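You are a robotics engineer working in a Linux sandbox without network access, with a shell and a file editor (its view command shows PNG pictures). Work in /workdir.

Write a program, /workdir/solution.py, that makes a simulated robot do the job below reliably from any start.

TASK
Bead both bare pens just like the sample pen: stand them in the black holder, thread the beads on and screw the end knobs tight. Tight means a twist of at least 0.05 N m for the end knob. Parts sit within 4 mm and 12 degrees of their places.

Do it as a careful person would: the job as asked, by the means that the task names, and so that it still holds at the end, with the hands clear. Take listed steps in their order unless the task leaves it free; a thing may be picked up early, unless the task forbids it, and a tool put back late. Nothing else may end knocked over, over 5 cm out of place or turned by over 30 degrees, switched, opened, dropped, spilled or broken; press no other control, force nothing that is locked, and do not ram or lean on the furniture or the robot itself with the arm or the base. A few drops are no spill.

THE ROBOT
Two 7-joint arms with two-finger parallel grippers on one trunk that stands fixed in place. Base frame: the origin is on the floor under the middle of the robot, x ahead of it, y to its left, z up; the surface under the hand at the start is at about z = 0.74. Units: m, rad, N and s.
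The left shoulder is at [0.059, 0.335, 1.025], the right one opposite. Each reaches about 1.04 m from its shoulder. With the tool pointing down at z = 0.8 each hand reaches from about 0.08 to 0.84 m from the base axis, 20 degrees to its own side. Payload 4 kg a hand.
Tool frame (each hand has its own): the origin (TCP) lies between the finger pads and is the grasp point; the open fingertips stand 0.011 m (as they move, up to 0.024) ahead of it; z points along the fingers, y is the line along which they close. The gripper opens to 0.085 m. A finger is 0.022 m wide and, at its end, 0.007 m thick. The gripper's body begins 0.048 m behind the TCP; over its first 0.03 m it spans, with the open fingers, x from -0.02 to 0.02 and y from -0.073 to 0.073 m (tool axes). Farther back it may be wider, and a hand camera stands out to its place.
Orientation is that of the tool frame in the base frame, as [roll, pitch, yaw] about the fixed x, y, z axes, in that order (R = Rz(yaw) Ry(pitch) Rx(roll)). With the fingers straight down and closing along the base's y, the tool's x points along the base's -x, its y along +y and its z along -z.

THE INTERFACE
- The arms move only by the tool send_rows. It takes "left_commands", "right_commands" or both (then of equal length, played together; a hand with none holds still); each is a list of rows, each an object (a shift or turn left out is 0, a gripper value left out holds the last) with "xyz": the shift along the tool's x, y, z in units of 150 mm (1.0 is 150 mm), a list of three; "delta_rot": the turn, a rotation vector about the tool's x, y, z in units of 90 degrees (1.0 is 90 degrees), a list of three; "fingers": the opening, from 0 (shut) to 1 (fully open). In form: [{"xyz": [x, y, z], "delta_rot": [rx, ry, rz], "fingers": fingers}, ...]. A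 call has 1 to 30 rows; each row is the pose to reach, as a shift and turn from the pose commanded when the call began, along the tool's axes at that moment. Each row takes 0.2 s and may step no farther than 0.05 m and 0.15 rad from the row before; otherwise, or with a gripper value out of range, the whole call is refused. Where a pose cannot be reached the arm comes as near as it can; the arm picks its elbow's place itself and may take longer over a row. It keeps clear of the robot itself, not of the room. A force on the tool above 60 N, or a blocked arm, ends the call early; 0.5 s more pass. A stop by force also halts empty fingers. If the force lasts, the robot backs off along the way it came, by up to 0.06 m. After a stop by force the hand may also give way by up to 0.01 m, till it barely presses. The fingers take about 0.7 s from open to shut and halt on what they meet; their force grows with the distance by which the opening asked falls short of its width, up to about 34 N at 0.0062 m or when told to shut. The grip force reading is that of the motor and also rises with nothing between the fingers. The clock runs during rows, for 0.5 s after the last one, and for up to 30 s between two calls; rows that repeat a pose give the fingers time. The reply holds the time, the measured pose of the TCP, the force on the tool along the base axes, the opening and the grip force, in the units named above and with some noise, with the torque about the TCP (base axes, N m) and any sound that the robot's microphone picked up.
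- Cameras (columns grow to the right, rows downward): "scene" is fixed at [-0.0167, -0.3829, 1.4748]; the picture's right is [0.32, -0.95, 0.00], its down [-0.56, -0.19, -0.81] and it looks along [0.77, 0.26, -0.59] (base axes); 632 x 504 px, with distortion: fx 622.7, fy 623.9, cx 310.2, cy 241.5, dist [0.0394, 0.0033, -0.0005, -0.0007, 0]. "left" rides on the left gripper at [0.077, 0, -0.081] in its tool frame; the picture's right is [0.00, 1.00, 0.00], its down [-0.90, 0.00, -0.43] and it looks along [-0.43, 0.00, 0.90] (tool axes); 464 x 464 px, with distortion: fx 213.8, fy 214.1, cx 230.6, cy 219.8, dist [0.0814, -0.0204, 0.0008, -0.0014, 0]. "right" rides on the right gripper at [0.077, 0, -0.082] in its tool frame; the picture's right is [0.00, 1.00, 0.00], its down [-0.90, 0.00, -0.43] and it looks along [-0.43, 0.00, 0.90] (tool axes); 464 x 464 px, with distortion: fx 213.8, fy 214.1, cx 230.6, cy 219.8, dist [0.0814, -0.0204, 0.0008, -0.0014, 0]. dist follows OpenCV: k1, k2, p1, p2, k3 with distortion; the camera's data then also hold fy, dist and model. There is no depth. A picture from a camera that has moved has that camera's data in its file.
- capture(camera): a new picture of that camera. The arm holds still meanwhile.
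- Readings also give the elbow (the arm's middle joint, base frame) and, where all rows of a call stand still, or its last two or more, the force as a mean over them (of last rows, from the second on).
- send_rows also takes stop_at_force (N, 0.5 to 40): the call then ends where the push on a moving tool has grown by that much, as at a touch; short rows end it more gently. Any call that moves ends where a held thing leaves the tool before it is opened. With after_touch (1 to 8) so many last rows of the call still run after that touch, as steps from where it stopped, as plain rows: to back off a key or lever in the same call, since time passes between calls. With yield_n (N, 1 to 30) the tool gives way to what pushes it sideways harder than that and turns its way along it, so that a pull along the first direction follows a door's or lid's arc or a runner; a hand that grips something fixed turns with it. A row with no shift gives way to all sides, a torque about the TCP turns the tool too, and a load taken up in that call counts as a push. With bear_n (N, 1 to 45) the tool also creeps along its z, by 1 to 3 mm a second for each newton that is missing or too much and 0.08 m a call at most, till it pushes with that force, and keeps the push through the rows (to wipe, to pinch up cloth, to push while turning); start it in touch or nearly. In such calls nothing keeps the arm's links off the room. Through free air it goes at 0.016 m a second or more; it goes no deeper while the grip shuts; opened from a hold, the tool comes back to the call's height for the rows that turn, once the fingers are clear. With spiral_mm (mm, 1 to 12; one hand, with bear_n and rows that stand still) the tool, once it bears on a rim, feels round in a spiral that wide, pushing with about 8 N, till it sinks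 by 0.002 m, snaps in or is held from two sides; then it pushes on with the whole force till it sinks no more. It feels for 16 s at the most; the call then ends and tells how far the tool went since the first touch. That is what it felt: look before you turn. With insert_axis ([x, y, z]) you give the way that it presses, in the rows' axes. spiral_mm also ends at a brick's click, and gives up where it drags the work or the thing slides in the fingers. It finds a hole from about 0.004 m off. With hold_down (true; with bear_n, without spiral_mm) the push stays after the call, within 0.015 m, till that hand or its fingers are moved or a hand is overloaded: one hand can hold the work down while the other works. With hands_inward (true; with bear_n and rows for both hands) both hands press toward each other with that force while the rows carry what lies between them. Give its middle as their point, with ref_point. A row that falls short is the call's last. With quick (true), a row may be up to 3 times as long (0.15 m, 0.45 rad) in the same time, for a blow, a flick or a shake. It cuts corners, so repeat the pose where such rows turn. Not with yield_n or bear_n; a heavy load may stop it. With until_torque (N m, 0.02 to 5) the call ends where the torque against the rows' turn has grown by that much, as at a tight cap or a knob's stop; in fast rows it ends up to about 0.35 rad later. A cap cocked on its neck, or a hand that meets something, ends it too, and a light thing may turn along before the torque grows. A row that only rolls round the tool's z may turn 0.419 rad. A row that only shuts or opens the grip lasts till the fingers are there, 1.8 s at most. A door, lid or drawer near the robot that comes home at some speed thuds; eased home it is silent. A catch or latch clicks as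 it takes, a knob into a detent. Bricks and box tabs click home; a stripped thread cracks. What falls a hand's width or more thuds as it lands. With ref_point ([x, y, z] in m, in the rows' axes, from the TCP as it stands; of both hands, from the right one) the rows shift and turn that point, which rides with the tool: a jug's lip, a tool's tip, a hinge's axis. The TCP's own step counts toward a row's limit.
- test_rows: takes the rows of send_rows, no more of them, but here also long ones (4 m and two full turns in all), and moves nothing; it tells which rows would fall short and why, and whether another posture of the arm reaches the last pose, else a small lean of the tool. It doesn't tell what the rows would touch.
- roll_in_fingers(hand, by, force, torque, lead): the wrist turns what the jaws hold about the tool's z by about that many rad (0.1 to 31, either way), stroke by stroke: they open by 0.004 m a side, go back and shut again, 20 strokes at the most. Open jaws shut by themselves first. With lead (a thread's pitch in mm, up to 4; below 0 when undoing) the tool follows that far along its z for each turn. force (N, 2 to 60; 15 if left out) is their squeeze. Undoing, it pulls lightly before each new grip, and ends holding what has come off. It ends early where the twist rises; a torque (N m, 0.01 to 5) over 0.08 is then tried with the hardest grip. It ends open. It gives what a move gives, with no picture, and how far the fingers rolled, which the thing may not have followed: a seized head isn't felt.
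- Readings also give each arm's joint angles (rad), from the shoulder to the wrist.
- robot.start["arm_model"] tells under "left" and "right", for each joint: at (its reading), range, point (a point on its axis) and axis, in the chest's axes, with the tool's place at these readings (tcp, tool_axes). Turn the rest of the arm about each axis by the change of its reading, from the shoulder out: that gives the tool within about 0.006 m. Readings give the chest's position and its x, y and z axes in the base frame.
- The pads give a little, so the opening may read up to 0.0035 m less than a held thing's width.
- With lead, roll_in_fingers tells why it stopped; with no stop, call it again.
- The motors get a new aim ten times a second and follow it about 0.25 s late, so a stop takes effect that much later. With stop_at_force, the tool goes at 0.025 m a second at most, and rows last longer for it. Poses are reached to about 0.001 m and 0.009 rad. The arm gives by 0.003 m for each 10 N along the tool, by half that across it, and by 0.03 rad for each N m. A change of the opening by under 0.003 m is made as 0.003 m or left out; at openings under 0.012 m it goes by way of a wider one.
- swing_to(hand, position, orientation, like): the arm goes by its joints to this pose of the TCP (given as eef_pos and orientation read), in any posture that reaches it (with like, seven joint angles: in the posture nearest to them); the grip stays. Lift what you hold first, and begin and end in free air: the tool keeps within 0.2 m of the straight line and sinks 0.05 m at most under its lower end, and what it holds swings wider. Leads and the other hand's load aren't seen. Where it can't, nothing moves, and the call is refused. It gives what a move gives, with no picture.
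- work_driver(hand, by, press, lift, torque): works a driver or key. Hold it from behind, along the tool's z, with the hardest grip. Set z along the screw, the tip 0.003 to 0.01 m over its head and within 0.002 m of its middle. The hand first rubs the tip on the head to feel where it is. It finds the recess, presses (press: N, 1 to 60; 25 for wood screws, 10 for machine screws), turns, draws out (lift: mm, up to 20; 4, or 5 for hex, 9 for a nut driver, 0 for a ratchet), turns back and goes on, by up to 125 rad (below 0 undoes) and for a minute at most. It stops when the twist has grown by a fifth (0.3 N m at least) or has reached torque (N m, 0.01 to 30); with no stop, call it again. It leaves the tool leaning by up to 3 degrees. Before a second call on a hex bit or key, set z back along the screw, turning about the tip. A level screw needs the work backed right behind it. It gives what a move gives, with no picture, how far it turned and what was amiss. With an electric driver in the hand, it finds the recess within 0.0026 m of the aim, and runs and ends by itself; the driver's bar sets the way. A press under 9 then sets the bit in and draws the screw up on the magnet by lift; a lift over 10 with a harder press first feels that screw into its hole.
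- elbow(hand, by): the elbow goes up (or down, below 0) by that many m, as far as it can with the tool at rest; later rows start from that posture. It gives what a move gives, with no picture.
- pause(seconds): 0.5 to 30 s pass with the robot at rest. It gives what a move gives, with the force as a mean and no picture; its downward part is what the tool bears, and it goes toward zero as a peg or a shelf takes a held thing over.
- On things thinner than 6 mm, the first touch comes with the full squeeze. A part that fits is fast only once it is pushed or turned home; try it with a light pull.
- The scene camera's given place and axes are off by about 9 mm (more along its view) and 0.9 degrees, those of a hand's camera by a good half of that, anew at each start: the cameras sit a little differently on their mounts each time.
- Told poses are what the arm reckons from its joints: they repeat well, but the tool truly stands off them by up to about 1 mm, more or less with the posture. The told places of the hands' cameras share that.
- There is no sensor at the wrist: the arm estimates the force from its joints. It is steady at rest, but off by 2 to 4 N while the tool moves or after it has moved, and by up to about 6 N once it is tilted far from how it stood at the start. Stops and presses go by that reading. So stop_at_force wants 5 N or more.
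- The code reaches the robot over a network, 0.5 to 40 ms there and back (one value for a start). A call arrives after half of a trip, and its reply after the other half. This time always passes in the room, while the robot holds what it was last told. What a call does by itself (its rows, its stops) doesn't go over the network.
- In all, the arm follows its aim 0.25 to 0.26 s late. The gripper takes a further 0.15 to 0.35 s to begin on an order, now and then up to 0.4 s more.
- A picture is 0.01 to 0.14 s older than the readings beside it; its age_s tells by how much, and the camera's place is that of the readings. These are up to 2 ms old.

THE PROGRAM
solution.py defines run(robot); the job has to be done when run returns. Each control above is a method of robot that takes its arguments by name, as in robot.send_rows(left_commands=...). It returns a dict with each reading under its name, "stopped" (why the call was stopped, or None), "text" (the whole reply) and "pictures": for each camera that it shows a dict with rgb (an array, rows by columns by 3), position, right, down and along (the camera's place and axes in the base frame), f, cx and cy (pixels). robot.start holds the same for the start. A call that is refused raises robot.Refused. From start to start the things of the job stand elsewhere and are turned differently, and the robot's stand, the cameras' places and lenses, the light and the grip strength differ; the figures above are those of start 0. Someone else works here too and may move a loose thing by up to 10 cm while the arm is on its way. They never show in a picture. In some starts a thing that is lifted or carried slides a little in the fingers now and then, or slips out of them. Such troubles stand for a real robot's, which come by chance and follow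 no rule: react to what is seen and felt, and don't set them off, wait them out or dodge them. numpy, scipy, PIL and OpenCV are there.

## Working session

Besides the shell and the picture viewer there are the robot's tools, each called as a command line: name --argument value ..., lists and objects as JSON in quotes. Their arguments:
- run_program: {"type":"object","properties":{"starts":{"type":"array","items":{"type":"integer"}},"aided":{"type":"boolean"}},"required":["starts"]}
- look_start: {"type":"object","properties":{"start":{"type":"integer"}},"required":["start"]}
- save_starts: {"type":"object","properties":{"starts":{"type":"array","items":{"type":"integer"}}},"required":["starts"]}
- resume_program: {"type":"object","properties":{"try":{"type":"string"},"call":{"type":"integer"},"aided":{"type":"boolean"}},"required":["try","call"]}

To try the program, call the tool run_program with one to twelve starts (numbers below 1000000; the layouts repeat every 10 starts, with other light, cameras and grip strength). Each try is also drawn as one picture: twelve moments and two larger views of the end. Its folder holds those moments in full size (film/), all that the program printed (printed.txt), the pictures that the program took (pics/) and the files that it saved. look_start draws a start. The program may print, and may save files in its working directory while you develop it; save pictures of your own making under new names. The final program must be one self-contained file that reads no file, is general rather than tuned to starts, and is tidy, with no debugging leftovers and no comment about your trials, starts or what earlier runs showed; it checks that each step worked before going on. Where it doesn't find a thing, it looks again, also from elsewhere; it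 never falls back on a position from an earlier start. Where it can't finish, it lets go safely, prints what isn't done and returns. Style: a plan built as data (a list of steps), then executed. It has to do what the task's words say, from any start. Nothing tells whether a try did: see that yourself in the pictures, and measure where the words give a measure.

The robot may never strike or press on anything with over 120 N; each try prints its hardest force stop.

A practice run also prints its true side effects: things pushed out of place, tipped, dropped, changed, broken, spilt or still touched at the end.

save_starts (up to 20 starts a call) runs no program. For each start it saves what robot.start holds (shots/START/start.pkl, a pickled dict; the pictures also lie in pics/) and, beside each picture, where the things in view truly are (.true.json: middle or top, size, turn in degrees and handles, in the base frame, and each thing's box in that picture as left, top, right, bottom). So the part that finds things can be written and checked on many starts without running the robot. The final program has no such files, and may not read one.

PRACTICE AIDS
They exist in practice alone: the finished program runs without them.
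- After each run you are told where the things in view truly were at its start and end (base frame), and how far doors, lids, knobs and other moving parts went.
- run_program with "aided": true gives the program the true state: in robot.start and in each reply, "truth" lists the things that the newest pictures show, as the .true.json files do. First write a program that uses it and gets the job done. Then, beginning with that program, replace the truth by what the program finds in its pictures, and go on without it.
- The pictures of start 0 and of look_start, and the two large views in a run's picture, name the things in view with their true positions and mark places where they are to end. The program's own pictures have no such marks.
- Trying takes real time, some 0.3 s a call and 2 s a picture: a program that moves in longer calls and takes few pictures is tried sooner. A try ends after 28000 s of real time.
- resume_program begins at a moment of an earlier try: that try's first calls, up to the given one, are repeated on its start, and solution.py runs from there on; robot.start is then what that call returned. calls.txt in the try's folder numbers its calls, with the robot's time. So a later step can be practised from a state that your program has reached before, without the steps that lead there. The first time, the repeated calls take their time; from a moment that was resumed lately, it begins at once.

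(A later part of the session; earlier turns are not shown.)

```bash
cd /workdir && sed -n 1,420p src/e_job.py
```

```text
# ---------------------------------------------------------------- the job

WORK_TILT = 39  # At this tilt a hand's camera stands straight over what the fingertips hold.
HOVER, PEN_INSERTION = 0.035, 0.034
BARREL_HOLD, BARREL_APPROACH, HANDS_APART = 0.059, 0.04, 45
LOOSE_KNOB = 5.5 * MM  # How far a knob's middle stands over the rod's end before it is screwed on.
FEWEST_TURNS, MOST_TURNS = 5.5, 11
PARKED = (0.50, 0.40, 1.01)
# Camera places for the left hand (x, y, height over the board, azimuth, tilt); the right mirrors them.
CALIBRATION = [(-0.07, 0.17, 0.29, -130, 0), (-0.06, 0.22, 0.24, -70, 15)]
SURVEY = [(-0.12, 0.33, 0.20, 0, 5), (-0.12, 0.19, 0.20, 0, 5), (-0.12, 0.05, 0.20, 0, 5), (-0.11, 0.14, 0.21, 0, 35),
          (-0.01, 0.04, 0.21, -15, 30), (-0.03, 0.15, 0.23, 25, 15), (0.0, 0.32, 0.20, 0, 25)]
WIDER_SURVEY = [(0.10, 0.06, 0.25, -15, 40), (0.10, 0.22, 0.25, 0, 40), (0.09, 0.38, 0.21, 0, 35),
                (-0.02, 0.44, 0.20, 0, 20), (-0.13, 0.44, 0.20, 0, 5), (-0.10, 0.58, 0.20, 15, 10),
                (0.06, 0.58, 0.20, 15, 30), (0.20, 0.42, 0.20, 0, 50), (0.20, 0.25, 0.24, 0, 55), (0.20, 0.06, 0.24, -15, 55)]
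SPARE_PLACES = [(x, s * y) for s in (1, -1) for x in (-0.0665, -0.0095) for y in (0.1545, 0.2035)] + [(-0.0665, -0.025)]
# Ways to take a part: mm less deep than usual, mm of slack in the opening, and a cost.
GRIPS = [(0, 8, 0), (0, 5, 0.5), (2, 8, 1), (2, 5, 1.5)]
CRAMPED_GRIPS = [(0, 3.5, 0), (2, 3.5, 0.5), (4.6, 5, 1), (4.6, 3.5, 1.5)]
PEN_PLACES = [(0.085, y) for y in (-0.2, -0.14, 0.03)] + [(x, y) for x in (-0.06, 0.0, 0.06) for y in (-0.4, -0.33, 0.33)]


@dataclass
class Pen:
    """A pen that is to stand in one socket of the holder, and what it carries."""
    standing: bool = False
    tight: bool = False
    turned: float = 0
    stack: list = field(default_factory=list)
    lean: np.ndarray = field(default_factory=lambda: np.zeros(3))


@dataclass(eq=False)
class Grasp:
    arm: Arm
    axes: np.ndarray
    point: np.ndarray
    opening: float

    def at(self, place, axes=None):
        return pose_with(self.point, place, self.axes if axes is None else axes)


def grip_point(tilt, depth):
    """The point between the pads that lies this far over their lowest corner."""
    s, c = np.sin(np.radians(tilt)), np.cos(np.radians(tilt))
    x = -np.clip(tilt / 20, -1, 1) * max(PAD_HALF - depth / (abs(s) + c), 0)
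    return np.array([x, 0, fingertip(0.02) - (depth - PAD_HALF * abs(s) - x * s) / c])


def cheapest(options, further_cost):
    """Of (cost, option) pairs, the one whose cost is least once the further cost is added."""
    best = (np.inf, None)
    for cost, option in sorted(options, key=lambda pair: pair[0]):
        if cost >= best[0]:
            break
        best = min(best, (cost + further_cost(option), option), key=lambda pair: pair[0])
    return best


def is_upright(kind, axis):
    return axis[2] > (0.85 if kind in SPACERS else 0.96)


def degrees_between(a, b):
    return float(np.degrees(np.arccos(np.clip(np.dot(unit(a), unit(b)), -1, 1))))


def azimuth_of(axes):
    return bearing(axes[:, 1]) + 90


class Job:
    def __init__(self, robot):
        self.link = Link(robot)
        self.arms = [Arm(self.link, "left", 1), Arm(self.link, "right", -1)]
        self.board = self.sockets = None
        self.order, self.parts, self.lying_pens = [], [], []
        self.pens = [Pen(), Pen()]
        self.false_alarms, self.bad_grasps, self.misses = [], [], 0
        self.stale = self.holder_drawn = False
        self.holder_lost = self.holder_rough = True

    # ------------------------------------------------------------ what is known of the room

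    def floors(self):
        return ([post((0, 0), 9, TABLE_Z), self.board.prism(BOARD, BOARD_Z)]
                + [self.board.prism(plate, PLATE_Z) for plate in DARK_PLATES])

    def ground(self, point):
        return ground(self.board, self.sockets, point)

    def things(self, without=()):
        """Everything that stands on the floors, as upright prisms."""
        board, sample = self.board, self.board.to_base([*SAMPLE, 0])
        prisms = [board.prism(cradle, CRADLE_Z) for cradle in CRADLES] + [board.prism(SIGN, SIGN_Z)]
        prisms += [post(sample, 0.014, SIGN_Z), post(sample, 0.011, SAMPLE_COLLAR_Z + 0.085)]
        for peg in peg_tops(board):
            prisms += [post(peg, PEG_RADIUS, PEG_Z), post(peg, 2 * MM, PIN_Z)]
        for part in self.parts:
            if not any(part is other for other in without):
                prisms.append(post(part.centre, part.kind.radius, part.centre[2] + part.kind.height / 2))
        for pen in self.lying_pens:
            if not any(pen is other for other in without):
                frame = Frame(pen.tip, bearing(pen.axis))
                prisms += [frame.prism((0, PEN_COLLAR, -PEN_RADIUS, PEN_RADIUS), pen.point(0.045)[2] + PEN_RADIUS),
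                           frame.prism((PEN_COLLAR, PEN_LENGTH, -2 * MM, 2 * MM), pen.point(0.115)[2] + 3 * MM)]
        if self.sockets is not None:
            prisms.append(holder_plate(self.sockets))
            for n, (socket, pen) in enumerate(zip(self.sockets, self.pens)):
                if not any(other == ("socket", n) for other in without if isinstance(other, tuple)):
                    prisms.append(post(socket, SOCKET_RADIUS, socket[2]))
                if pen.standing and not any(pen is other for other in without):
                    prisms += [post(socket, 0.011, self.stack_top(n)[2] + 4 * MM),
                               post(socket, 0.1 if self.holder_lost else 5 * MM, self.rod_tip(n)[2])]
        return prisms

    def on_pen(self, n, distance):
        """The point of a standing pen's axis at this distance from its writing tip."""
        share = (distance - SOCKET_DEPTH / 2) / (PEN_LENGTH - SOCKET_DEPTH / 2)
        return self.sockets[n] + (distance - SOCKET_DEPTH) * UP + share * self.pens[n].lean

    def rod_tip(self, n):
        return self.on_pen(n, PEN_LENGTH)

    def stack_length(self, n):
        return PEN_COLLAR + sum(kind.height for kind in self.pens[n].stack)

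    def stack_top(self, n):
        return self.on_pen(n, self.stack_length(n))

    def crowding(self, pose, width, wanted, without=(), floor=TABLE_Z):
        """A cost that grows as the hand has less room than wanted, and is endless where it would touch."""
        floors = self.floors()
        things = self.things(without) + [prism for prism in floors if prism[-1] > floor + MM]
        pads, body = (placed(cloud, pose) for cloud in hand_points(round(width, 3)))
        room = min(clearance(pads, things), clearance(body, things + floors) - 4 * MM)
        if min(room, clearance(pads, floors)) < 0.6 * MM:
            return np.inf
        return 3 * max(1 - room / wanted, 0) ** 2

    # ------------------------------------------------------------ getting about and looking

    def other(self, arm):
        return self.arms[arm is self.arms[0]]

    def go(self, arm, pose, width=None):
        self.park(self.other(arm))
        arm.travel(pose, self.floors() + self.things(), width)

    def park(self, arm):
        place = np.array(PARKED) * [1, arm.side, 1] + [0, self.board.origin[1], 0]
        if length(arm.pose[0] - place) > 0.02:
            arm.travel((place, attitude(0, 15)), self.floors() + self.things())

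    def nearer_arm(self, point):
        return self.arms[int(point[1] < 0)]

    def look_from_one_of(self, arm, options, room):
        """A view from the best of these (cost, pose) options, or None where the hand gets to none."""
        obstacles = self.floors() + self.things()

        def further_cost(pose):
            cost = arm.strain(pose)
            cost += 0 if cost == np.inf else 2.5 * self.crowding(pose, FULL_OPENING, room)
            return cost if cost == np.inf else cost / 2 + arm.route(pose, obstacles, FULL_OPENING)[0]

        _, pose = cheapest(options, further_cost)
        try:
            if pose is not None:
                self.go(arm, pose, FULL_OPENING)
                return arm.look()
        except OutOfReach:
            return None

    def tour(self, arm, stations):
        views = []
        for x, y, height, azimuth, tilt in stations:
            camera = self.board.to_base([x, y * arm.side, BOARD_Z + height])
            options = [(abs(lean) / 20 + rise / 0.03,
                        pose_with(CAMERA, camera + rise * UP, attitude(azimuth * arm.side, tilt + lean)))
                       for lean in (0, -5, 5, -10, 10, -20, 20) for rise in (0, 0.03, 0.07, 0.11)]
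            views.append(self.look_from_one_of(arm, options, 0.025))
        self.park(arm)
        return [view for view in views if view is not None]

    def look_from(self, arm, target, offset):
        """A view of target with the camera at that offset from it, or None where the hand cannot go."""
        options, now = [], arm.pose[1]
        for azimuth, tilt, farther in itertools.product(range(-120, 121, 15), range(-20, 81, 10), (1, 1.25, 1.6)):
            axes = attitude(azimuth, tilt)
            x, y, z = -offset @ axes
            down, aside = np.degrees(np.arctan2([-x, y], [z, np.hypot(x, z)]))
            if -8 < down < 30 and abs(aside) < 28:
                cost = length(rotvec(now.T @ axes)) / 4 + 4 * (farther - 1) + (abs(aside) + abs(down - 20)) / 80
                options.append((cost, pose_with(CAMERA, target + farther * offset, axes)))
        return self.look_from_one_of(arm, options, 0.015)

    def look_round(self, target, sides, distance, fewest=2, arm=None):
        """Views of target from several sides, each an (azimuth from the arm's side, elevation); by the other hand if need be."""
        arm, views = arm or self.nearer_arm(target), []
        for arm in (arm, self.other(arm)):
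            toward_arm = arm.bearing_from(target)
            views += filter(None, (self.look_from(arm, target, distance * slanting(toward_arm + a, e)) for a, e in sides))
            if len(views) >= fewest:
                return views
        raise OutOfReach("there is no room to look from")

    def look_past_load(self, arm, view, targets, count, without=()):
        """Slanting views of targets by shifting the hand, without turning it; view shows where the hand hides things."""
        position, axes = view.pose
        things, options = self.things(), []
        for azimuth, elevation in itertools.product(range(0, 360, 20), (60, 50, 38)):
            for distance in (0.113, 0.14, 0.18, 0.22, 0.26, 0.3):
                camera = targets[0] + distance * slanting(azimuth, elevation)
                pose = pose_with(CAMERA, camera, axes)
                around = np.vstack([view.ring(target, 0.013, UP, 8)[0] for target in targets]) + position - pose[0]
                if (view.sees(around).all() and clearance(placed(arm.load, pose), things + self.floors()) > 15 * MM
                        and clearance(np.linspace(camera, targets[-1], 20)[:-4], self.things(without)) > 4 * MM):
                    cost = distance / 0.05 + abs(elevation - 50) / 40 + self.crowding(pose, arm.width, 0.015)
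                    cost += arm.strain(pose) if cost < np.inf else 0
                    if cost < np.inf:
                        options.append((cost, azimuth, pose))
                        break

        def spread(chosen):
            normals = heading(np.array([azimuth for _, azimuth, _ in chosen], float))[:, :2]
            least_gap = min((abs(wrapped(a[1] - b[1])) for a, b in itertools.combinations(chosen, 2)), default=180)
            fix = np.linalg.eigvalsh(normals.T @ normals)[0]
            return sum(cost for cost, _, _ in chosen) + 2 / (fix + 0.01) + 30 / (least_gap + 1)

        options = {azimuth: (cost, azimuth, pose) for cost, azimuth, pose in sorted(options, key=lambda option: -option[0])}
        if len(options) < count:
            raise Trouble("there is no room to look from")
        chosen = min(itertools.combinations(options.values(), count), key=spread)
        views = []
        for _, _, pose in sorted(chosen, key=lambda option: (option[1] - azimuth_of(axes)) % 360):
            self.go(arm, pose)
            views.append(arm.look())
        return views

    # ------------------------------------------------------------ taking stock

    def get_bearings(self):
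        """Finds the board, calibrates both cameras on it and takes stock."""
        first = [arm.look() for arm in self.arms]
        self.board, fit = find_board(first)
        for x, y in ((0.55, 0.2), (0.65, 0.25)):
            if fit > 0.45:
                break
            for arm in self.arms:
                arm.travel((np.array([x, y * arm.side, 1.02]), attitude(0, 20)), [post((0, 0), 9, TABLE_Z)], FULL_OPENING)
            first = [arm.look() for arm in self.arms]
            self.board, fit = find_board(first)
        if fit <= 0.45:
            self.board = None
            raise Trouble("the board is not in view")
        for arm in self.arms:
            arm.wall = self.board.origin[1] + WALL_ROOM
        views = [[view] + self.tour(arm, CALIBRATION + SURVEY) for arm, view in zip(self.arms, first)]
        self.board, mounts = calibrate(views, self.board)
        for arm, mount, group in zip(self.arms, mounts, views):
            arm.mount, arm.white = mount, arm.white + white_balance(group, self.board)
            for view in group:
                view.white = arm.white
        self.take_stock(views[0][1:] + views[1][1:])

    def survey(self, wider=False):
        self.take_stock([view for arm in self.arms for view in self.tour(arm, SURVEY + WIDER_SURVEY * wider)])

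    def take_stock(self, views):
        track_pegs(views, self.board)
        note("pegs", np.abs(self.board.pushed).max() / MM)
        sockets = find_sockets(views, self.board)
        if sockets is not None and (self.holder_lost or length(sockets.mean(0) - self.sockets.mean(0)) > 8 * MM):
            self.note_sockets(sockets)
            self.holder_rough = True
        self.lying_pens = find_lying_pens(views, self.board)
        used = [kind for pen in self.pens for kind in pen.stack]
        wanted = {kind: len(self.pens) - used.count(kind) for kind in (PURPLE, TEAL, GOLD, SILVER, PEARL, KNOB)}
        self.parts = sort_parts(views, self.board, wanted, self.false_alarms, self.sockets, self.lying_pens)
        self.stale = False

    def note_sockets(self, sockets):
        """Takes over newly measured sockets, keeping which is which."""
        if self.sockets is not None and np.dot(sockets[1] - sockets[0], self.sockets[1] - self.sockets[0]) < 0:
            sockets = sockets[::-1].copy()
        overhang = self.board.to_local(sockets.mean(0))
        if inside(overhang, BOARD) or not inside(overhang, BOARD, 0.075):
            sockets[:, 2] = (BOARD_Z if inside(overhang, BOARD) else TABLE_Z) + SOCKET_HEIGHT
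        self.sockets, self.holder_lost = sockets, False

    def read_sample(self):
        collar = self.board.to_base([*SAMPLE, SAMPLE_COLLAR_Z])
        self.order = read_order(self.look_round(collar + 0.032 * UP, [(-20, 35), (15, 35)], 0.16, arm=self.arms[1]), collar)
        print("The sample reads, from the collar up:", ", ".join(kind.name for kind in self.order))

    def examine_holder(self):
        if self.holder_lost:
            self.survey(wider=True)
        if self.holder_lost:
            raise Trouble("the holder is not in view")
        middle = self.sockets.mean(0)
        views = self.look_round(middle, [(-60, 60), (0, 65), (60, 60)], 0.19)
        sockets = find_sockets(views, self.board)
        if sockets is None:
            self.lose_holder()
        self.note_sockets(sockets)
        self.holder_rough = False

    def lose_holder(self):
        self.stale = self.holder_lost = self.holder_rough = True
        raise Trouble("the holder is no longer where it was")

    # ------------------------------------------------------------ the holder and the pens

    def overhang(self):
        """How the holder should shift so that neither socket stands beyond the board's edge."""
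        local = self.board.to_local(self.sockets)
        if not inside(local.mean(0), BOARD, 0.03):
            return np.zeros(3)
        low, high = np.array(BOARD[0::2]) + 8 * MM, np.array(BOARD[1::2]) - 8 * MM
        shift = np.maximum(low - local[:, :2].min(0), 0) + np.minimum(high - local[:, :2].max(0), 0)
        return turn("z", self.board.yaw) @ np.r_[shift, 0]

    def steady_holder(self):
        """A holder that hangs over the board's edge would rock: it is drawn a little way onto the board."""
        self.examine_holder()
        shift = self.overhang()
        if length(shift) < 6 * MM or self.holder_drawn:
            return
        shift *= min(1, 0.038 / length(shift))
        n = int(np.argmax(self.sockets @ shift))
        along = unit(self.sockets[1 - n] - self.sockets[n])
        levelling = rotation(np.cross(along, unit(along * [1, 1, 0])))
        place = self.sockets[n] - 0.012 * UP
        goal = at_height(place + shift, BOARD_Z + SOCKET_HEIGHT - 0.012)
        options = [(abs(wrapped(azimuth - bearing(along))) / 60, Grasp(arm, attitude(azimuth, 45), np.array([0, 0, 0.012]), 0.04))
                   for arm in self.arms for azimuth in range(-90, 91, 10)]
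        _, grasp = cheapest(options, lambda g: sum(
            g.arm.strain(g.at(p)) + self.crowding(g.at(p), g.opening, 8 * MM, [("socket", n)]) for p in (place, goal)))
        if grasp is None:
            raise Trouble("the holder cannot be grasped")
        arm = grasp.arm
        self.approach(grasp, place)
        self.close_in(grasp, place, 2 * SOCKET_RADIUS)
        self.holder_drawn = True
        high = max(place[2], goal[2]) + 2 * MM
        axes = levelling @ grasp.axes
        arm.move(grasp.at(at_height(place, high), axes), 3 * MM, grasp.point)
        arm.feel(grasp.at(at_height(goal, high), axes), force=15)
        arm.feel(grasp.at(at_height(placed(grasp.point, arm.pose), goal[2]), axes), 2 * MM)
        self.let_go(arm, grasp.opening)
        self.sockets = self.sockets + shift
        self.examine_holder()

    def approach(self, grasp, place, height=HOVER):
        try:
            self.go(grasp.arm, raised(grasp.at(place), height), grasp.opening)
        except Trouble:
            self.bad_grasps.append((place, grasp))
            raise

    def close_in(self, grasp, place, size):
        """Sinks from the hover onto a thing of this size and shuts the fingers on it."""
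        arm, pose = grasp.arm, grasp.at(place)
        self.bad_grasps.append((place, grasp))
        arm.move(raised(pose, 0.02))
        arm.settle(raised(pose, 0.02), grasp.point, 0.5 * MM)
        if arm.feel(pose) and arm.pose[0][2] > pose[0][2] + 1.5 * MM:
            self.stale = True
            raise Trouble("a finger met something on its way down")
        arm.settle(pose, grasp.point, 0.7 * MM)
        if not size - 3.5 * MM < arm.grip(0) < size + 1.5 * MM:
            self.stale = True
            width = arm.width
            arm.grip(grasp.opening)
            raise Trouble(f"the fingers shut to {width / MM:.1f} mm on what should be {size / MM:.1f} mm")
        self.bad_grasps.pop()

    def let_go(self, arm, opening, rise=HOVER):
        arm.release(opening)
        arm.move(raised(arm.pose, rise), 0.015)

    def check_hold(self, arm, size):
        if arm.width < size - 3.5 * MM:
            self.stale, arm.put_back = True, None
            raise Trouble("the thing has slipped out of the fingers")

    def wariness(self, place, grasp):
        """A cost for a grasp that is like one that has failed there."""
        return sum(2 * (other.arm is grasp.arm) * np.exp(-(length(rotvec(other.axes.T @ grasp.axes)) / 0.4) ** 2)
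                   for spot, other in self.bad_grasps if length(spot - place) < 0.01)

    def level_pen(self, pen):
        """A measured pen that lies on its cradles or flat on a floor gets the exact height of those."""
        middle = pen.point(0.045)
        z = min((CRADLE_Z - 2 * MM, self.ground(middle) + PEN_RADIUS), key=lambda z: abs(middle[2] - z))
        if abs(middle[2] - z) > (8 if z > PIN_Z else 4.5) * MM or abs(pen.axis[2]) > 0.1:
            return pen
        axis = unit(pen.axis * [1, 1, 0])
        return PenPose(at_height(middle, z) - 0.045 * axis, axis)

    def pen_grasps(self, pen, distances, skews):
        """(cost, grasp, distance from the tip, tilt that stands it up) for a lying pen; crowding is not counted.

        Fingers that stand askew to the pen swing it into line as they shut.
        """
        pitch = np.degrees(np.arcsin(pen.axis[2]))
        for arm, way, tilt, distance, depth, skew in itertools.product(
                self.arms, (1, -1), range(-40, 61, 10), distances, (0.014, 0.005), skews):
            place = pen.point(distance)
            point = grip_point(tilt, min(depth, place[2] - self.ground(place) - 1.5 * MM))
            opening = (0.026 if depth > 0.01 else 0.019) + abs(skew) * 0.55 * MM
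            grasp = Grasp(arm, attitude(bearing(way * pen.axis) + skew, tilt), point, opening)
            cost = abs(distance - 0.053) / 0.02 + (0.014 - depth) / 0.004 + abs(skew) / 20 + self.wariness(place, grasp)
            yield cost + arm.strain(grasp.at(place), raised(grasp.at(place), 0.05)), grasp, distance, tilt + way * (90 - pitch)

    def plan_pen(self, pen, n):
```

```bash
cd /workdir && sed -n 420,720p src/e_job.py
```

```text
    def plan_pen(self, pen, n):
        """A grasp for a lying pen, how far from its tip, and the tool's axes that stand it in socket n.

        The axes are None where the pen can only be taken in a way that does not serve for that.
        """
        @lru_cache(None)
        def upright(arm, tilt, distance, point):
            above, within = (self.sockets[n] + (distance - depth) * UP for depth in (0, PEN_INSERTION))
            return cheapest([(arm.strain(pose_with(point, above, axes)), axes)
                             for axes in (attitude(azimuth, tilt) for azimuth in range(-180, 180, 15))],
                            lambda axes: self.crowding(pose_with(point, within, axes), 0.028, 0.012, [("socket", n), pen]))

        def ending(grasp, distance, standing):
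            return (0, None) if standing is None else upright(grasp.arm, standing, distance, tuple(grasp.point))

        def further_cost(option):
            grasp, place = option[0], pen.point(option[1])
            cost = self.crowding(grasp.at(place), grasp.opening, 4 * MM, [pen], self.ground(place))
            return cost if cost == np.inf else cost + ending(*option)[0]

        direct = ((cost + abs(np.degrees(np.arcsin(grasp.axes[2, 0])) + 30) / 60, (grasp, distance, standing))
                  for cost, grasp, distance, standing in self.pen_grasps(pen, (0.053, 0.06, 0.068), [0]) if -50 <= standing <= 95)
        makeshift = ((cost, (grasp, distance, None))
                     for cost, grasp, distance, _ in self.pen_grasps(pen, (0.025, 0.04, 0.053, 0.066), (0, -22, 22, -44, 44)))
        option = cheapest(direct, further_cost)[1] or cheapest(makeshift, further_cost)[1]
        if option is None:
            self.stale = True
            raise Trouble("the pen cannot be grasped where it lies")
        return option[0], option[1], ending(*option)[1]

    def pick_pen(self, n):
        """Takes the lowest lying pen; gives its grasp, how it lies in the tool's axes, and the axes that stand it up."""
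        if not self.lying_pens:
            self.survey(wider=True)
        if not self.lying_pens:
            raise Trouble("no bare pen is in view")
        self.lying_pens = sorted(map(self.level_pen, self.lying_pens), key=lambda pen: round(pen.point(0.045)[2], 3))
        pen = self.lying_pens[0]
        grasp, distance, axes = self.plan_pen(pen, n)
        arm = grasp.arm
        self.approach(grasp, pen.point(distance), 0.045)
        seen, fit = refit_lying_pen([arm.look()], pen, in_height=False)
        aside = (seen.point(distance) - pen.point(distance)) @ grasp.axes[:, 1]
        note("pen hover", arm.name, fit, (seen.point(distance) - pen.point(distance)) / MM, degrees_between(seen.axis, pen.axis), distance, axes is None)
        if fit < 0.6 or degrees_between(seen.axis, pen.axis) > 5 or length(seen.tip - pen.tip) > 12 * MM:
            self.stale = True
            raise Trouble("the pen is no longer where it was")
        pen.tip = pen.tip + aside * grasp.axes[:, 1]
        self.close_in(grasp, pen.point(distance), 2 * PEN_RADIUS)
        self.lying_pens.pop(0)
        self.stale, picked = True, arm.pose
        axis = unit(pen.axis @ picked[1] * [1, 0, 1])
        held = PenPose((pen.point(distance) - picked[0]) @ picked[1] - distance * axis, axis)
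        arm.load = held.point(np.linspace(0, PEN_LENGTH, 16))
        arm.put_back = lambda: self.lay_pen(grasp, held)
        arm.move(raised(picked, 0.03), 0.01)
        if axes is None:
            raise Trouble("the pen has to be laid down and taken afresh")
        return grasp, held, axes

    def lay_pen(self, grasp, held):
        """Lays a pen on a free, flat place, which also levels it where it hangs askew in the fingers."""
        options, things = [], self.things()
        for spot, yaw in itertools.product(PEN_PLACES, range(0, 360, 30)):
            place = self.board.to_base([*spot, 0])
            floor = self.ground(place)
            pose = pose_with(held.point(0.045), place + (floor + PEN_RADIUS) * UP, turn("z", yaw) @ grasp.axes)
            pose = raised(pose, max(floor + MM - placed(hand_points(grasp.opening)[0], pose)[:, 2].min(), 0))
            points = placed(held.point(np.linspace(-0.01, PEN_LENGTH + 0.04, 21)), pose) * [1, 1, 0] + floor * UP
            room = clearance(points, things + [prism for prism in self.floors() if prism[-1] > floor + MM])
            if room > 0.015 and all(self.ground(point) == floor for point in points[:14]):
                options.append((0.02 / min(room, 0.04) + max(-grasp.arm.side * place[1], 0) / 0.1, (pose, floor)))
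        _, option = cheapest(options, lambda o: grasp.arm.strain(o[0], raised(o[0], 0.14))
                             + self.crowding(o[0], grasp.opening, 8 * MM, floor=o[1]))
        if option is None:
            raise Trouble("there is no free place for the pen")
        note("lay pen", option[0][0], azimuth_of(option[0][1]))
        self.set_down(grasp.arm, option[0], 2 * PEN_RADIUS)

    def sight_socket(self, arm, n):
        """Sees the empty socket n past the held pen and corrects the holder's place."""
        views = self.look_past_load(arm, arm.look(), [self.sockets[n]], 1, [("socket", n)])
        mouth, fit = climb(lambda c: socket_fit(views, c), self.sockets[n], 6 * MM, MM)
        note("socket", fit, (mouth - self.sockets[n]) / MM)
        if fit < 0.1:
            self.lose_holder()
        self.sockets[n] = mouth

    def pen_in_hand(self, grasp, held):
        """How the pen is now seen to lie in the tool's axes; one that is not found there may hang out any way."""
        arm = grasp.arm
        self.check_hold(arm, 2 * PEN_RADIUS)
        view = arm.look()
        position, axes = view.pose
        seen, fit = refit_held_pen(view, PenPose(placed(held.tip, view.pose), axes @ held.axis))
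        note("pen held", fit, ((seen.tip - position) @ axes - held.tip) / MM, degrees_between(seen.axis @ axes, held.axis))
        if fit < 1.45:
            arm.load = np.vstack([reach * slanting(0.0, angle) for reach in (0.05, 0.09, 0.13) for angle in range(-20, 201, 10)])
            raise Trouble("the pen has shifted in the fingers")
        held = PenPose((seen.tip - position) @ axes, unit(seen.axis @ axes * [1, 0, 1]))
        arm.load = held.point(np.linspace(0, PEN_LENGTH, 16))
        return held

    def stand_pen(self, n):
        grasp, held, axes = self.pick_pen(n)
        arm, azimuth = grasp.arm, azimuth_of(axes)

        def upright_over(height, aside=0):
            tilt = np.degrees(np.arctan2(held.axis[0], -held.axis[2]))
            return pose_with(held.tip, self.sockets[n] + height * UP + aside, attitude(azimuth, tilt))

        self.go(arm, upright_over(0.03))
        held = self.pen_in_hand(grasp, held)
        self.sight_socket(arm, n)
        self.go(arm, upright_over(0.025))
        for aside in [np.zeros(3)] + [3 * MM * heading(azimuth + a) for a in (180.0, 0.0, 90.0, 270.0)]:
            held = self.pen_in_hand(grasp, held)
            if self.crowding(upright_over(-PEN_INSERTION), grasp.opening, MM, [("socket", n)]) == np.inf:
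                raise Trouble("the pen has turned in the fingers")
            arm.move(upright_over(0.01, aside), 0.01, held.tip, rest=1)
            self.pens[n].standing = True
            arm.feel(upright_over(-PEN_INSERTION, aside), force=12)
            depth = self.sockets[n][2] - placed(held.tip, arm.pose)[2]
            note("pen in", depth, arm.reading("ft_force"))
            if depth > PEN_CONE + 3 * MM:
                arm.release(2 * PEN_RADIUS + 3 * MM)
                self.let_go(arm, grasp.opening, 0.12)
                self.stale = False
                return
            arm.move(upright_over(0.02, aside), 0.01)
            self.pens[n].standing = False
        raise Trouble("the pen does not go into its socket")

    def plan_approach(self, arm, n, ends):
        """The cost of coming down pen n, with the tool's axes and the end of the way.

        The ends are distances from the pen's tip, of which the first is liked best.
        """
        def pose_at(axes, distance):
            return pose_with(grip_point(WORK_TILT, 7 * MM), self.on_pen(n, distance), axes)

        attitudes = [attitude(azimuth, WORK_TILT) for azimuth in range(-120, 121, 10)]
        options = [(rank + arm.strain(pose_at(axes, end), pose_at(axes, PEN_LENGTH + 0.03)), (axes, end))
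                   for rank, end in enumerate(ends) for axes in attitudes]
        return cheapest(options, lambda option: self.crowding(pose_at(*option), 0.026, 0.02, [self.pens[n]]))

    def look_at_pen(self, n, point, count):
        """Slanting views of a point on pen n, by the hand that is nearest to it."""
        approaches = {arm: self.plan_approach(arm, n, [PEN_LENGTH]) for arm in self.arms}
        arm = min(self.arms, key=lambda arm: length(arm.pose[0] - point) + approaches[arm][0] / 50)
        if approaches[arm][1] is None:
            raise Trouble("the holder is out of reach")
        axes = arm.pose[1]
        if abs(degrees_between(axes[:, 2], -UP) - WORK_TILT) > 2 or length(arm.pose[0] - self.rod_tip(n)) > 0.1:
            axes = approaches[arm][1][0]
        self.go(arm, pose_with(grip_point(WORK_TILT, 7 * MM), self.rod_tip(n) + 0.04 * UP, axes))
        return self.look_past_load(arm, arm.look(), [point], count, [self.pens[n]])

    def pen_stands(self, n):
        def rod_shows():
            return self.measure_rod(n, self.look_at_pen(n, self.on_pen(n, 0.135), 2))

        if self.pens[n].standing and not rod_shows():
            self.survey()
            self.examine_holder()
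            self.pens[n].standing = rod_shows()
        return self.pens[n].standing

    # ------------------------------------------------------------ loose parts

    def find(self, kind):
        for wider in (None, False, True):
            if wider is not None:
                self.survey(wider)
            found = [part for part in self.parts if part.kind is kind]
            if found:
                return max(found, key=lambda part: part.score)
        self.false_alarms, self.stale = [], True
        raise Trouble(f"no {kind.name} is in view")

    def grasps(self, part, attitudes, grips):
        """(cost, grasp) for a part, for both arms and these (azimuth, tilt) pairs; crowding is not counted."""
        room_below = part.centre[2] - part.floor - 1.2 * MM
        for arm, (azimuth, tilt) in itertools.product(self.arms, attitudes):
            axes, depth = attitude(azimuth, tilt), min(7 * MM, room_below)
            pose = pose_with(grip_point(tilt, depth), part.centre, axes)
            strain = arm.strain(pose, raised(pose, HOVER)) + max(-arm.side * part.centre[1] - 0.1, 0) / 0.05
            for less, slack, cost in grips if strain < np.inf else ():
                grasp = Grasp(arm, axes, grip_point(tilt, depth - less * MM), part.width(axes) + slack * MM)
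                yield strain + cost + self.wariness(part.centre, grasp), grasp

    def grasp_crowding(self, part, grasp):
        return self.crowding(grasp.at(part.centre), grasp.opening, 4 * MM, [part], part.floor)

    def plan_threading(self, arm, n, kind):
        """A part is brought down to its seat or, where the hand has no room for that, let go higher up the rod."""
        seat, highest = self.stack_length(n) + kind.height / 2 + 4 * MM, PEN_LENGTH - 4 * MM
        return self.plan_approach(arm, n, np.linspace(seat, highest, 3) if seat < highest else [seat])

    def lift(self, part, grasp):
        size = part.width(grasp.axes)
        self.close_in(grasp, part.centre, size)
        self.parts = [other for other in self.parts if other is not part]
        self.stale, self.misses = True, 0
        arm, picked = grasp.arm, grasp.arm.pose
        arm.load = (part.centre - arm.pose[0]) @ arm.pose[1] + part.kind.radius * directions(45)
        arm.put_back = lambda: self.set_down(arm, picked, size)
        arm.move(raised(picked, 0.03), 0.015)
        self.check_hold(arm, 2 * part.kind.radius)

    def hover_over(self, part, grasp):
        """Brings the open fingers over a part and sees it from there."""
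        self.approach(grasp, part.centre)
        view = grasp.arm.look()
        centre, _ = climb(lambda c: outline_fit(view, part.kind, c), part.centre, 4.5 * MM, 0.75 * MM)
        note("hover", part.kind.name, _, (centre - part.centre) / MM)
        if not is_there(view, self.board, part.kind, centre):
            self.give_up(part)
        part.centre = centre
        return view

    def give_up(self, part):
        self.false_alarms.append((part.kind, part.centre))
        self.stale, self.misses = True, self.misses + 1
        raise Trouble(f"the {part.kind.name} is no longer where it was")

    def examine(self, part):
        """Looks at a part from above and all round to see which way its hole runs; without room for that it is moved."""
        try:
            views = self.look_round(part.centre, [(0, 88), (0, 48), (90, 48), (180, 55), (-90, 48)], 0.125, fewest=3)
        except OutOfReach:
            return self.rehandle(part)
        radius = max(part.kind.radius, KNOB.radius)
        centre, fit = peak_in_space(lambda c: roundness(views, c, radius), part.centre, 3 * MM, [part.centre[2]])
        note("examine", fit, (centre - part.centre) / MM)
        if fit < 0.125:
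            self.give_up(part)
        part.centre = centre
        part.axis = part_axis(views, part)
        note("examined", part.kind.name, part.axis)

    def plan_rehandling(self, part, azimuths, grips):
        """A grasp, the tilt at which to set the part down, how far it then drops, and its axis in the tool; or None."""
        tilts = np.arange(-45, 66, 5)
        ups = np.array([attitude(0, tilt)[2] for tilt in tilts])
        lowest = -np.min(hand_points(0.018)[0] @ ups.T, 0)
        options = []
        for cost, grasp in self.grasps(part, itertools.product(azimuths, range(-45, 66, 10)), grips):
            held = (UP if part.axis is None else part.axis) @ grasp.axes
            off = np.degrees(np.arccos(np.clip(ups @ held if part.kind is KNOB else np.abs(ups @ held), -1, 1)))
            drops = np.maximum(lowest + ups @ grasp.point - part.kind.height / 2 + MM, 0)
            costs = cost + np.minimum(off / 5, 6 + off / 15) + drops / 0.005
            if part.kind not in SPACERS or abs(held[1]) < 0.5:
                options += [(costs[i], (grasp, tilts[i], drops[i], held)) for i in np.argsort(costs)[:3]]
        crowding = lru_cache(None)(lambda grasp: self.grasp_crowding(part, grasp))

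        def further_cost(option):
            cost = crowding(option[0])
            return cost if cost == np.inf else cost + self.spare_place(part, *option)[0]

        return cheapest(options, further_cost)[1]

    def rehandle(self, part):
        """Sets a part down on a spare place, upright or as near to that as one move allows."""
        lying = part.axis is not None and abs(part.axis[2]) < 0.9
        along_hole = [bearing(part.axis) + a + b for a in (0, 180) for b in (0, -12, 12)] if lying else []
        option = (self.plan_rehandling(part, along_hole, GRIPS) or self.plan_rehandling(part, range(0, 360, 12), GRIPS)
                  or self.plan_rehandling(part, range(0, 360, 8), CRAMPED_GRIPS))
        if option is None:
            self.stale = True
            raise Trouble(f"the {part.kind.name} cannot be grasped where it lies")
        grasp = option[0]
        note("rehandle", grasp.arm.name, azimuth_of(grasp.axes), np.degrees(np.arcsin(grasp.axes[2, 0])), option[1:])
        self.hover_over(part, grasp)
        self.lift(part, grasp)
        self.set_aside(part, *option)

    def spare_place(self, part, grasp, tilt, drop, held):
        options, things = [], self.things([part])
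        for spot in SPARE_PLACES:
            place = self.board.to_base([*spot, PLATE_Z + part.kind.height / 2])
            if clearance(at_height(place, PLATE_Z)[None], things) < 0.022 or grasp.arm.side * place[1] < -0.12:
                continue
            toward_arm = grasp.arm.bearing_from(place)
            for azimuth in range(-180, 180, 30):
                axes = attitude(azimuth, tilt)
                top = axes @ held
                facing = length(top[:2]) * abs(wrapped(bearing(top) - toward_arm)) / 60
                cost = facing + abs(wrapped(azimuth - toward_arm - 180)) / 200
                options.append((cost, (place, grasp.at(place + drop * UP, axes))))
        return cheapest(options, lambda o: grasp.arm.strain(o[1], raised(o[1], HOVER))
                        + self.crowding(o[1], grasp.opening, 8 * MM, [part], PLATE_Z))

    def set_down(self, arm, pose, size):
        self.go(arm, raised(pose, 0.022 + max(TABLE_Z - placed(arm.load, pose)[:, 2].min(), 0)))
        self.check_hold(arm, size)
        arm.feel(pose, 4 * MM)
        arm.release(size + 4 * MM)
        self.let_go(arm, size + 8 * MM)

    def set_aside(self, part, grasp, tilt, drop, held):
```

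```bash
cd /workdir && sed -n 720,1000p src/e_job.py
```

```text
    def set_aside(self, part, grasp, tilt, drop, held):
        _, option = self.spare_place(part, grasp, tilt, drop, held)
        if option is None:
            raise Trouble(f"there is no free place for the {part.kind.name}")
        self.set_down(grasp.arm, option[1], part.width(grasp.axes))
        self.parts.append(Part(part.kind, option[0], part.score + 1))
        self.stale = False

    def fetch(self, kind, n):
        """Takes an upright part of this kind into a hand; gives its grasp, the axes for threading it and where to let go."""
        for _ in range(10):
            part = self.find(kind)
            if kind is KNOB and part.axis is None:
                self.examine(part)
                continue
            if part.axis is not None and not is_upright(kind, part.axis):
                self.rehandle(part)
                continue
            threading = {arm: self.plan_threading(arm, n, kind) for arm in self.arms}
            if min(cost for cost, _ in threading.values()) == np.inf:
                raise Trouble("the holder is out of reach")
            options = [(cost + threading[grasp.arm][0], grasp)
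                       for cost, grasp in self.grasps(part, [(azimuth, WORK_TILT) for azimuth in range(-180, 180, 8)], GRIPS)]
            cost, grasp = cheapest(options, lambda g: self.grasp_crowding(part, g))
            if grasp is None:
                self.rehandle(part)
                continue
            note("grasp", kind.name, grasp.arm.name, round(azimuth_of(grasp.axes)), round(cost, 2), grasp.opening)
            view = self.hover_over(part, grasp)
            if kind is not KNOB and part.axis is None:
                axis, fit = hole_axis([view], kind, [part.centre], lowest=40)
                note("hole", axis, fit)
                if fit < 0.15 or not is_upright(kind, axis):
                    self.examine(part)
                    continue
            self.lift(part, grasp)
            return (grasp, *threading[grasp.arm][1])
        raise Trouble(f"the {kind.name} does not stay upright")

    # ------------------------------------------------------------ threading

    def measure_rod(self, n, views):
        """Measures how pen n leans; tells whether its rod shows at all."""
        free = PEN_LENGTH - self.stack_length(n)
        upright = self.sockets[n] + (PEN_LENGTH - SOCKET_DEPTH) * UP
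        tip, fit = climb(lambda tips: rod_fit(views, tips, self.sockets[n], free), upright, 7 * MM, 0.5 * MM)
        note("rod", n, free, round(fit, 2), (tip - upright) / MM)
        self.pens[n].lean = tip - upright
        return fit > (0.2 if barrel_shows(views, self.sockets[n]) else 0.42)

    def bring_over_rod(self, n, kind, grasp, axes, offset):
        """Measures the held part and the rod with one camera and brings the one just over the other.

        The offset is ahead and to the left, in mm. Gives the part's middle in tool axes and the
        pose in which part and rod meet.
        """
        arm = grasp.arm
        self.go(arm, grasp.at(self.rod_tip(n) + 0.035 * UP, axes))
        self.check_hold(arm, 2 * kind.radius)
        views = self.look_past_load(arm, arm.look(), [self.rod_tip(n), self.rod_tip(n) - 0.02 * UP], 3, [self.pens[n]])
        if not self.measure_rod(n, views):
            self.lose_holder()
        mouth = self.rod_tip(n) + kind.height / 2 * UP
        self.go(arm, grasp.at(mouth + 0.022 * UP, axes))
        self.check_hold(arm, 2 * kind.radius)
        views.append(arm.look())
        shifts = (np.median([finger_midline(view) for view in views]) * axes[:, 1]
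                  + np.arange(-50, 51)[:, None] * 0.1 * MM * heading(azimuth_of(axes)))
        fits = np.mean([upright_fit(view, kind, placed(grasp.point, view.pose) + shifts) for view in views], 0)
        note("held", round(float(fits.max()), 2), turn("z", -azimuth_of(axes)) @ shifts[np.argmax(fits)] / MM)
        held = grasp.point + shifts[np.argmax(fits)] @ axes
        entry = pose_with(held, mouth + turn("z", azimuth_of(axes)) @ np.r_[offset, 0] * MM, axes)
        arm.move(raised(entry, 5 * MM), 0.01)
        arm.settle(raised(entry, 5 * MM), held)
        self.check_hold(arm, 2 * kind.radius)
        return held, entry

    def thread(self, n, place):
        kind, pen = self.order[place], self.pens[n]
        grasp, axes, end = self.fetch(kind, n)
        arm = grasp.arm
        for offset in ((0, 0), (0, 0), (1.3, 0), (-1.3, 0)):
            held, entry = self.bring_over_rod(n, kind, grasp, axes, offset)
            seat = pose_with(held, self.on_pen(n, end), axes)
            pen.stack.append(kind)
            touched = arm.feel(raised(entry, -8 * MM), 2.5 * MM, 6)
            note("entry", touched, (placed(held, arm.pose) - self.rod_tip(n)) / MM, arm.reading("ft_force"))
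            if not touched:
                arm.put_back = None
                if seat[0][2] < arm.pose[0][2] - 2 * MM:
                    arm.feel(seat)
                note("seat", (placed(held, arm.pose) - self.stack_top(n)) / MM, arm.reading("ft_force"))
                self.let_go(arm, 2 * kind.radius + 8 * MM, entry[0][2] + 0.03 - arm.pose[0][2])
                self.stale = False
                return
            arm.move(raised(entry, 0.02), 0.01)
            pen.stack.pop()
        raise Trouble(f"the {kind.name} does not go onto the rod")

    def carries(self, n, count):
        """Whether pen n is seen to carry this many parts."""
        stack = self.pens[n].stack
        if len(stack) == count:
            kind = stack[-1]
            centre = self.rod_tip(n) + LOOSE_KNOB * UP if kind is KNOB else self.stack_top(n) - kind.height / 2 * UP
            if not any(sits_on_pen(self.look_at_pen(n, centre, views), kind, centre) for views in (2, 3)):
                stack.pop()
                self.stale = True
                if not self.measure_rod(n, self.look_at_pen(n, self.rod_tip(n), 3)):
                    stack.append(kind)
                    self.lose_holder()
        return len(stack) >= count

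    # ------------------------------------------------------------ the end knobs

    def put_on_knob(self, n):
        """The knob's foot is first felt on the rod's end; where it then sinks lower, the rod is in its hole."""
        grasp, axes, _ = self.fetch(KNOB, n)
        arm, heights = grasp.arm, []
        for offset in ((0, 4.2), (0, 0), (0, 0), (1.3, 0), (-1.3, 0)):
            held, entry = self.bring_over_rod(n, KNOB, grasp, axes, offset)
            arm.feel(raised(entry, -7 * MM), MM, 6)
            heights.append((placed(held, arm.pose) - self.rod_tip(n))[2])
            note("knob", offset, (placed(held, arm.pose) - self.rod_tip(n)) / MM, arm.reading("ft_force"))
            if 1.6 * MM < max(heights) - heights[-1] and heights[-1] > 2.5 * MM:
                self.pens[n].stack.append(KNOB)
                self.pens[n].turned = 0
                self.let_go(arm, 2 * KNOB.radius + 8 * MM)
                self.stale = False
                return
            arm.move(raised(entry, 0.01), 0.01)
        raise Trouble("the end knob does not go onto the rod")

    def plan_screwing(self, n):
        """A grasp that holds pen n by its barrel, and the azimuths between which the other hand turns its knob."""
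        barrel, knob, pen = self.on_pen(n, BARREL_HOLD), self.rod_tip(n) + 3 * MM * UP, self.pens[n]
        azimuths, options = np.arange(-120, 121, 5), []
        for holder in self.arms:
            turner = self.other(holder)
            poses = [pose_with(grip_point(WORK_TILT, 6.5 * MM), knob, attitude(azimuth, WORK_TILT)) for azimuth in azimuths]
            costs = np.array([turner.strain(pose, raised(pose, HOVER)) for pose in poses])
            costs += [cost if cost == np.inf else self.crowding(pose, 0.026, 0.015, [pen]) for cost, pose in zip(costs, poses)]
            for azimuth in azimuths[::2]:
                grasp = Grasp(holder, attitude(azimuth, 72), np.array([0, 0, 0.014]), 0.032)
                apart = np.where(holder.side * (azimuths - azimuth) >= HANDS_APART, costs, np.inf)
                cost, stroke = min((apart[i:i + steps + 1].max() + 36 / steps, (azimuths[i + steps], azimuths[i]))
                                   for steps in range(6, 19) for i in range(len(azimuths) - steps))
                options.append((cost + holder.strain(grasp.at(barrel)), (grasp, stroke)))

        def further_cost(option):
            grasp = option[0]
            back = barrel - BARREL_APPROACH * heading(azimuth_of(grasp.axes))
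            crowding = max(self.crowding(grasp.at(p), grasp.opening, 8 * MM, [pen, ("socket", n)]) for p in (barrel, back))
            return grasp.arm.strain(grasp.at(back)) / 4 + crowding

        _, option = cheapest(options, further_cost)
        if option is None:
            raise Trouble("there is no room for both hands at the pen")
        return option

    def screw_tight(self, n):
        """One hand holds the barrel while the other turns the knob, till the whole pen is forced round."""
        if KNOB not in self.pens[n].stack:
            self.put_on_knob(n)
        hold, stroke = self.plan_screwing(n)
        holder, turner = hold.arm, self.other(hold.arm)
        note("screw", holder.name, azimuth_of(hold.axes), stroke)
        barrel, ahead = self.on_pen(n, BARREL_HOLD), heading(azimuth_of(hold.axes))
        back = hold.at(barrel - BARREL_APPROACH * ahead)
        self.park(holder)
        self.go(holder, back, hold.opening)
        view, points = holder.look(), np.linspace(-0.015, 0.012, 10)[:, None] * UP
        shifts = np.arange(-6, 6.1, 0.25)[:, None] * MM * hold.axes[:, 1]
        fits = shaft_edges(view, barrel + shifts[:, None] + points, UP, PEN_RADIUS).mean(1)
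        note("barrel", fits.max(), shifts[np.argmax(fits)] / MM)
        if fits.max() < 0.15:
            self.lose_holder()
        try:
            if holder.feel(hold.at(barrel + shifts[np.argmax(fits)])):
                raise Trouble("a finger met something on its way to the barrel")
            holder.grip(0)
            self.check_hold(holder, 2 * PEN_RADIUS)
            self.turn_knob(n, turner, stroke)
        finally:
            if length(turner.pose[0] - self.rod_tip(n)) < 0.05:
                self.let_go(turner, 0.026, 0.06)
            self.park(turner)
            holder.release(hold.opening)
            holder.move(back, 0.015)
            self.park(holder)

    def turn_knob(self, n, arm, stroke):
        point, knob = grip_point(WORK_TILT, 6.5 * MM), self.rod_tip(n) + 3 * MM * UP
        pen, holder, (first, last) = self.pens[n], self.other(arm), stroke
        hand = [post(p, 0.01, p[2] + 0.01) for p in placed(hand_points(0.012)[1][::5], holder.pose)]
        middle = attitude((first + last) / 2, WORK_TILT)
        arm.travel(pose_with(point, knob + 0.025 * UP, middle), self.floors() + self.things() + hand, 0.025)
        view = arm.look()
        centre, _ = climb(lambda c: upright_fit(view, KNOB, c), self.rod_tip(n) + LOOSE_KNOB * UP, 4.5 * MM, 0.75 * MM)
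        note("knob on pen", _, (centre - knob) / MM)
        knob = at_height(centre, knob[2])
        arm.feel(pose_with(point, knob, middle))

        def arc(start, end, step):
            azimuths = np.linspace(start, end, int(abs(end - start) / step) + 2)[1:]
            return [pose_with(point, knob, attitude(azimuth, WORK_TILT)) for azimuth in azimuths]

        rhinestones = [self.on_pen(n, PEN_COLLAR + sum(k.height for k in self.order[:i]) + kind.height / 2)
                       for i, kind in enumerate(self.order) if kind in (PURPLE, TEAL)]
        before, at, forced = None, (first + last) / 2, 0
        for count in range(int(MOST_TURNS * 360 / (first - last))):
            start = first - 7 * (count % 2)
            way_back = arc(at, start, 7)
            arm.send([arm.pose] + way_back + way_back[-1:] * 2, [0.025] * (len(way_back) + 2) + [0.0])
            if arm.width < 2 * KNOB.radius - 3.5 * MM:
                pen.stack.pop()
                self.stale = True
                raise Trouble("the knob is not between the fingers")
            arm.send(arc(start, last, 7))
            at, view = last, holder.look()
            pen.turned += (start - last) / 360
            likeness = np.mean([pattern_likeness(before or view, view, bead) for bead in rhinestones])
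            note("stroke", float(pen.turned), float(likeness), arm.width, holder.width)
            before, forced = view, forced + 1 if likeness < 0.72 and pen.turned > FEWEST_TURNS else 0
            if forced == 2:
                pen.tight = True
                return
        raise Trouble("the knob does not tighten")

    def is_tight(self, n):
        return self.pens[n].tight

    def inspect(self):
        """A last look at both pens, after which the hands go clear."""
        for n in range(len(self.pens)):
            collar = self.on_pen(n, PEN_COLLAR)
            aside = bearing(self.sockets[1 - n] - collar) - self.nearer_arm(collar).bearing_from(collar)
            sides = sorted(range(-75, 76, 25), key=lambda a: abs(a) / 90 - abs(np.sin(np.radians(a - aside))))[:2]
            views = self.look_round(collar + 0.04 * UP, [(a, 35) for a in sides], 0.16)
            if read_order(views, collar) != self.order:
                raise Trouble(f"pen {n + 1} does not look like the sample")
        for arm in self.arms:
            self.park(arm)

    # ------------------------------------------------------------ after a trouble

    def clear_hands(self):
        """Puts back whatever is held and takes both hands away."""
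        for arm in self.arms:
            if arm.put_back is None or arm.width < 5 * MM:
                arm.release(max(arm.width, 0.026))
            if arm.pose[0][2] < 0.95:
                arm.move(raised(arm.pose, 0.03), 0.01)
            if arm.put_back is not None:
                arm.put_back()
        for arm in self.arms if self.board is not None else ():
            self.park(arm)

    def abandon(self):
        """Clears the hands; what cannot be put back is lowered till it touches and let go there."""
        try:
            self.clear_hands()
        except Trouble:
            for arm in self.arms:
                if arm.put_back is not None:
                    arm.feel((at_height(arm.pose[0], TABLE_Z), arm.pose[1]))
                    self.let_go(arm, 0.03, 0.1)

    def recover(self):
        self.clear_hands()
        if self.stale:
            self.survey(wider=self.misses > 1)
        if self.holder_rough and self.order:
            self.examine_holder()
```

```bash
cd /workdir && cat dev/pics.py; python3 dev/pics.py 033_start45 980 1025 0.7 4; cat runs/033_start45/printed.txt
```

```text
"""python3 dev/pics.py run t0 t1 [scale cols] : sheet of a final-build run's pictures"""
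import sys,glob,json,numpy as np,cv2
sys.path.insert(0,'/workdir/dev'); from sheet import sheet
def pics(run):
    T=[(int(l.split()[0]),float(l.split()[1])) for l in open(f'/workdir/runs/{run}/calls.txt') if 'capture' in l]
    F=[f for f in sorted(glob.glob(f'/workdir/runs/{run}/pics/*.png'),key=lambda f:int(f.split('/')[-1].split('_')[0])) if '/000_' not in f]
    assert len(T)==len(F),(len(T),len(F))
    return [(n,t,f) for (n,t),f in zip(T,F)]
if __name__=='__main__':
    run,t0,t1=sys.argv[1],float(sys.argv[2]),float(sys.argv[3]); sc=float(sys.argv[4]) if len(sys.argv)>4 else .55; cols=int(sys.argv[5]) if len(sys.argv)>5 else 5
    ims,labels=[],[]
    for n,t,f in pics(run):
        if t0<=t<=t1:
            ims.append(cv2.imread(f)[...,::-1]); labels.append(f"{n} {f.split('_')[-1][0]} {t:.0f}s"); print(labels[-1],json.load(open(f[:-3]+'json'))['position'],end='; ')
    sheet(ims,'/workdir/v/s.png',cols,sc,labels)
614 r 981s [0.6251, -0.0115, 0.8792]; 616 r 986s [0.5591, -0.0518, 0.8486]; 618 r 990s [0.6728, -0.0825, 0.8488]; 620 r 994s [0.6936, 0.0262, 0.8584]; 622 r 998s [0.5895, 0.0625, 0.8493]; 624 r 1002s [0.6306, -0.0096, 0.9206]; 632 r 1012s [0.7434, -0.0888, 1.0693]; 634 r 1016s [0.6727, -0.0644, 0.9897]; 636 r 1017s [0.6855, -0.1348, 0.9907]; 638 r 1019s [0.753, -0.1613, 0.9904]; 640 r 1022s [0.7423, -0.0882, 1.064]; The sample reads, from the collar up: purple bead, silver spacer, pearl bead, gold spacer, teal bead
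put the end knob on pen 1: the left arm stopped: stopped in row 10 (left hand): the held thing left the tool; the commanded pose is now the measured one
put the end knob on pen 1: the end knob does not go onto the rod
put the end knob on pen 1: the end knob does not go onto the rod
put the end knob on pen 1: the end knob does not go onto the rod
put the end knob on pen 1: the end knob does not go onto the rod
put the end knob on pen 1: the end knob does not go onto the rod
put the end knob on pen 1: the end knob does not go onto the rod
put the end knob on pen 1: the end knob does not go onto the rod
Not done: put the end knob on pen 1; screw the end knob of pen 1 tight; put the end knob on pen 2; screw the end knob of pen 2 tight; look both pens over
```

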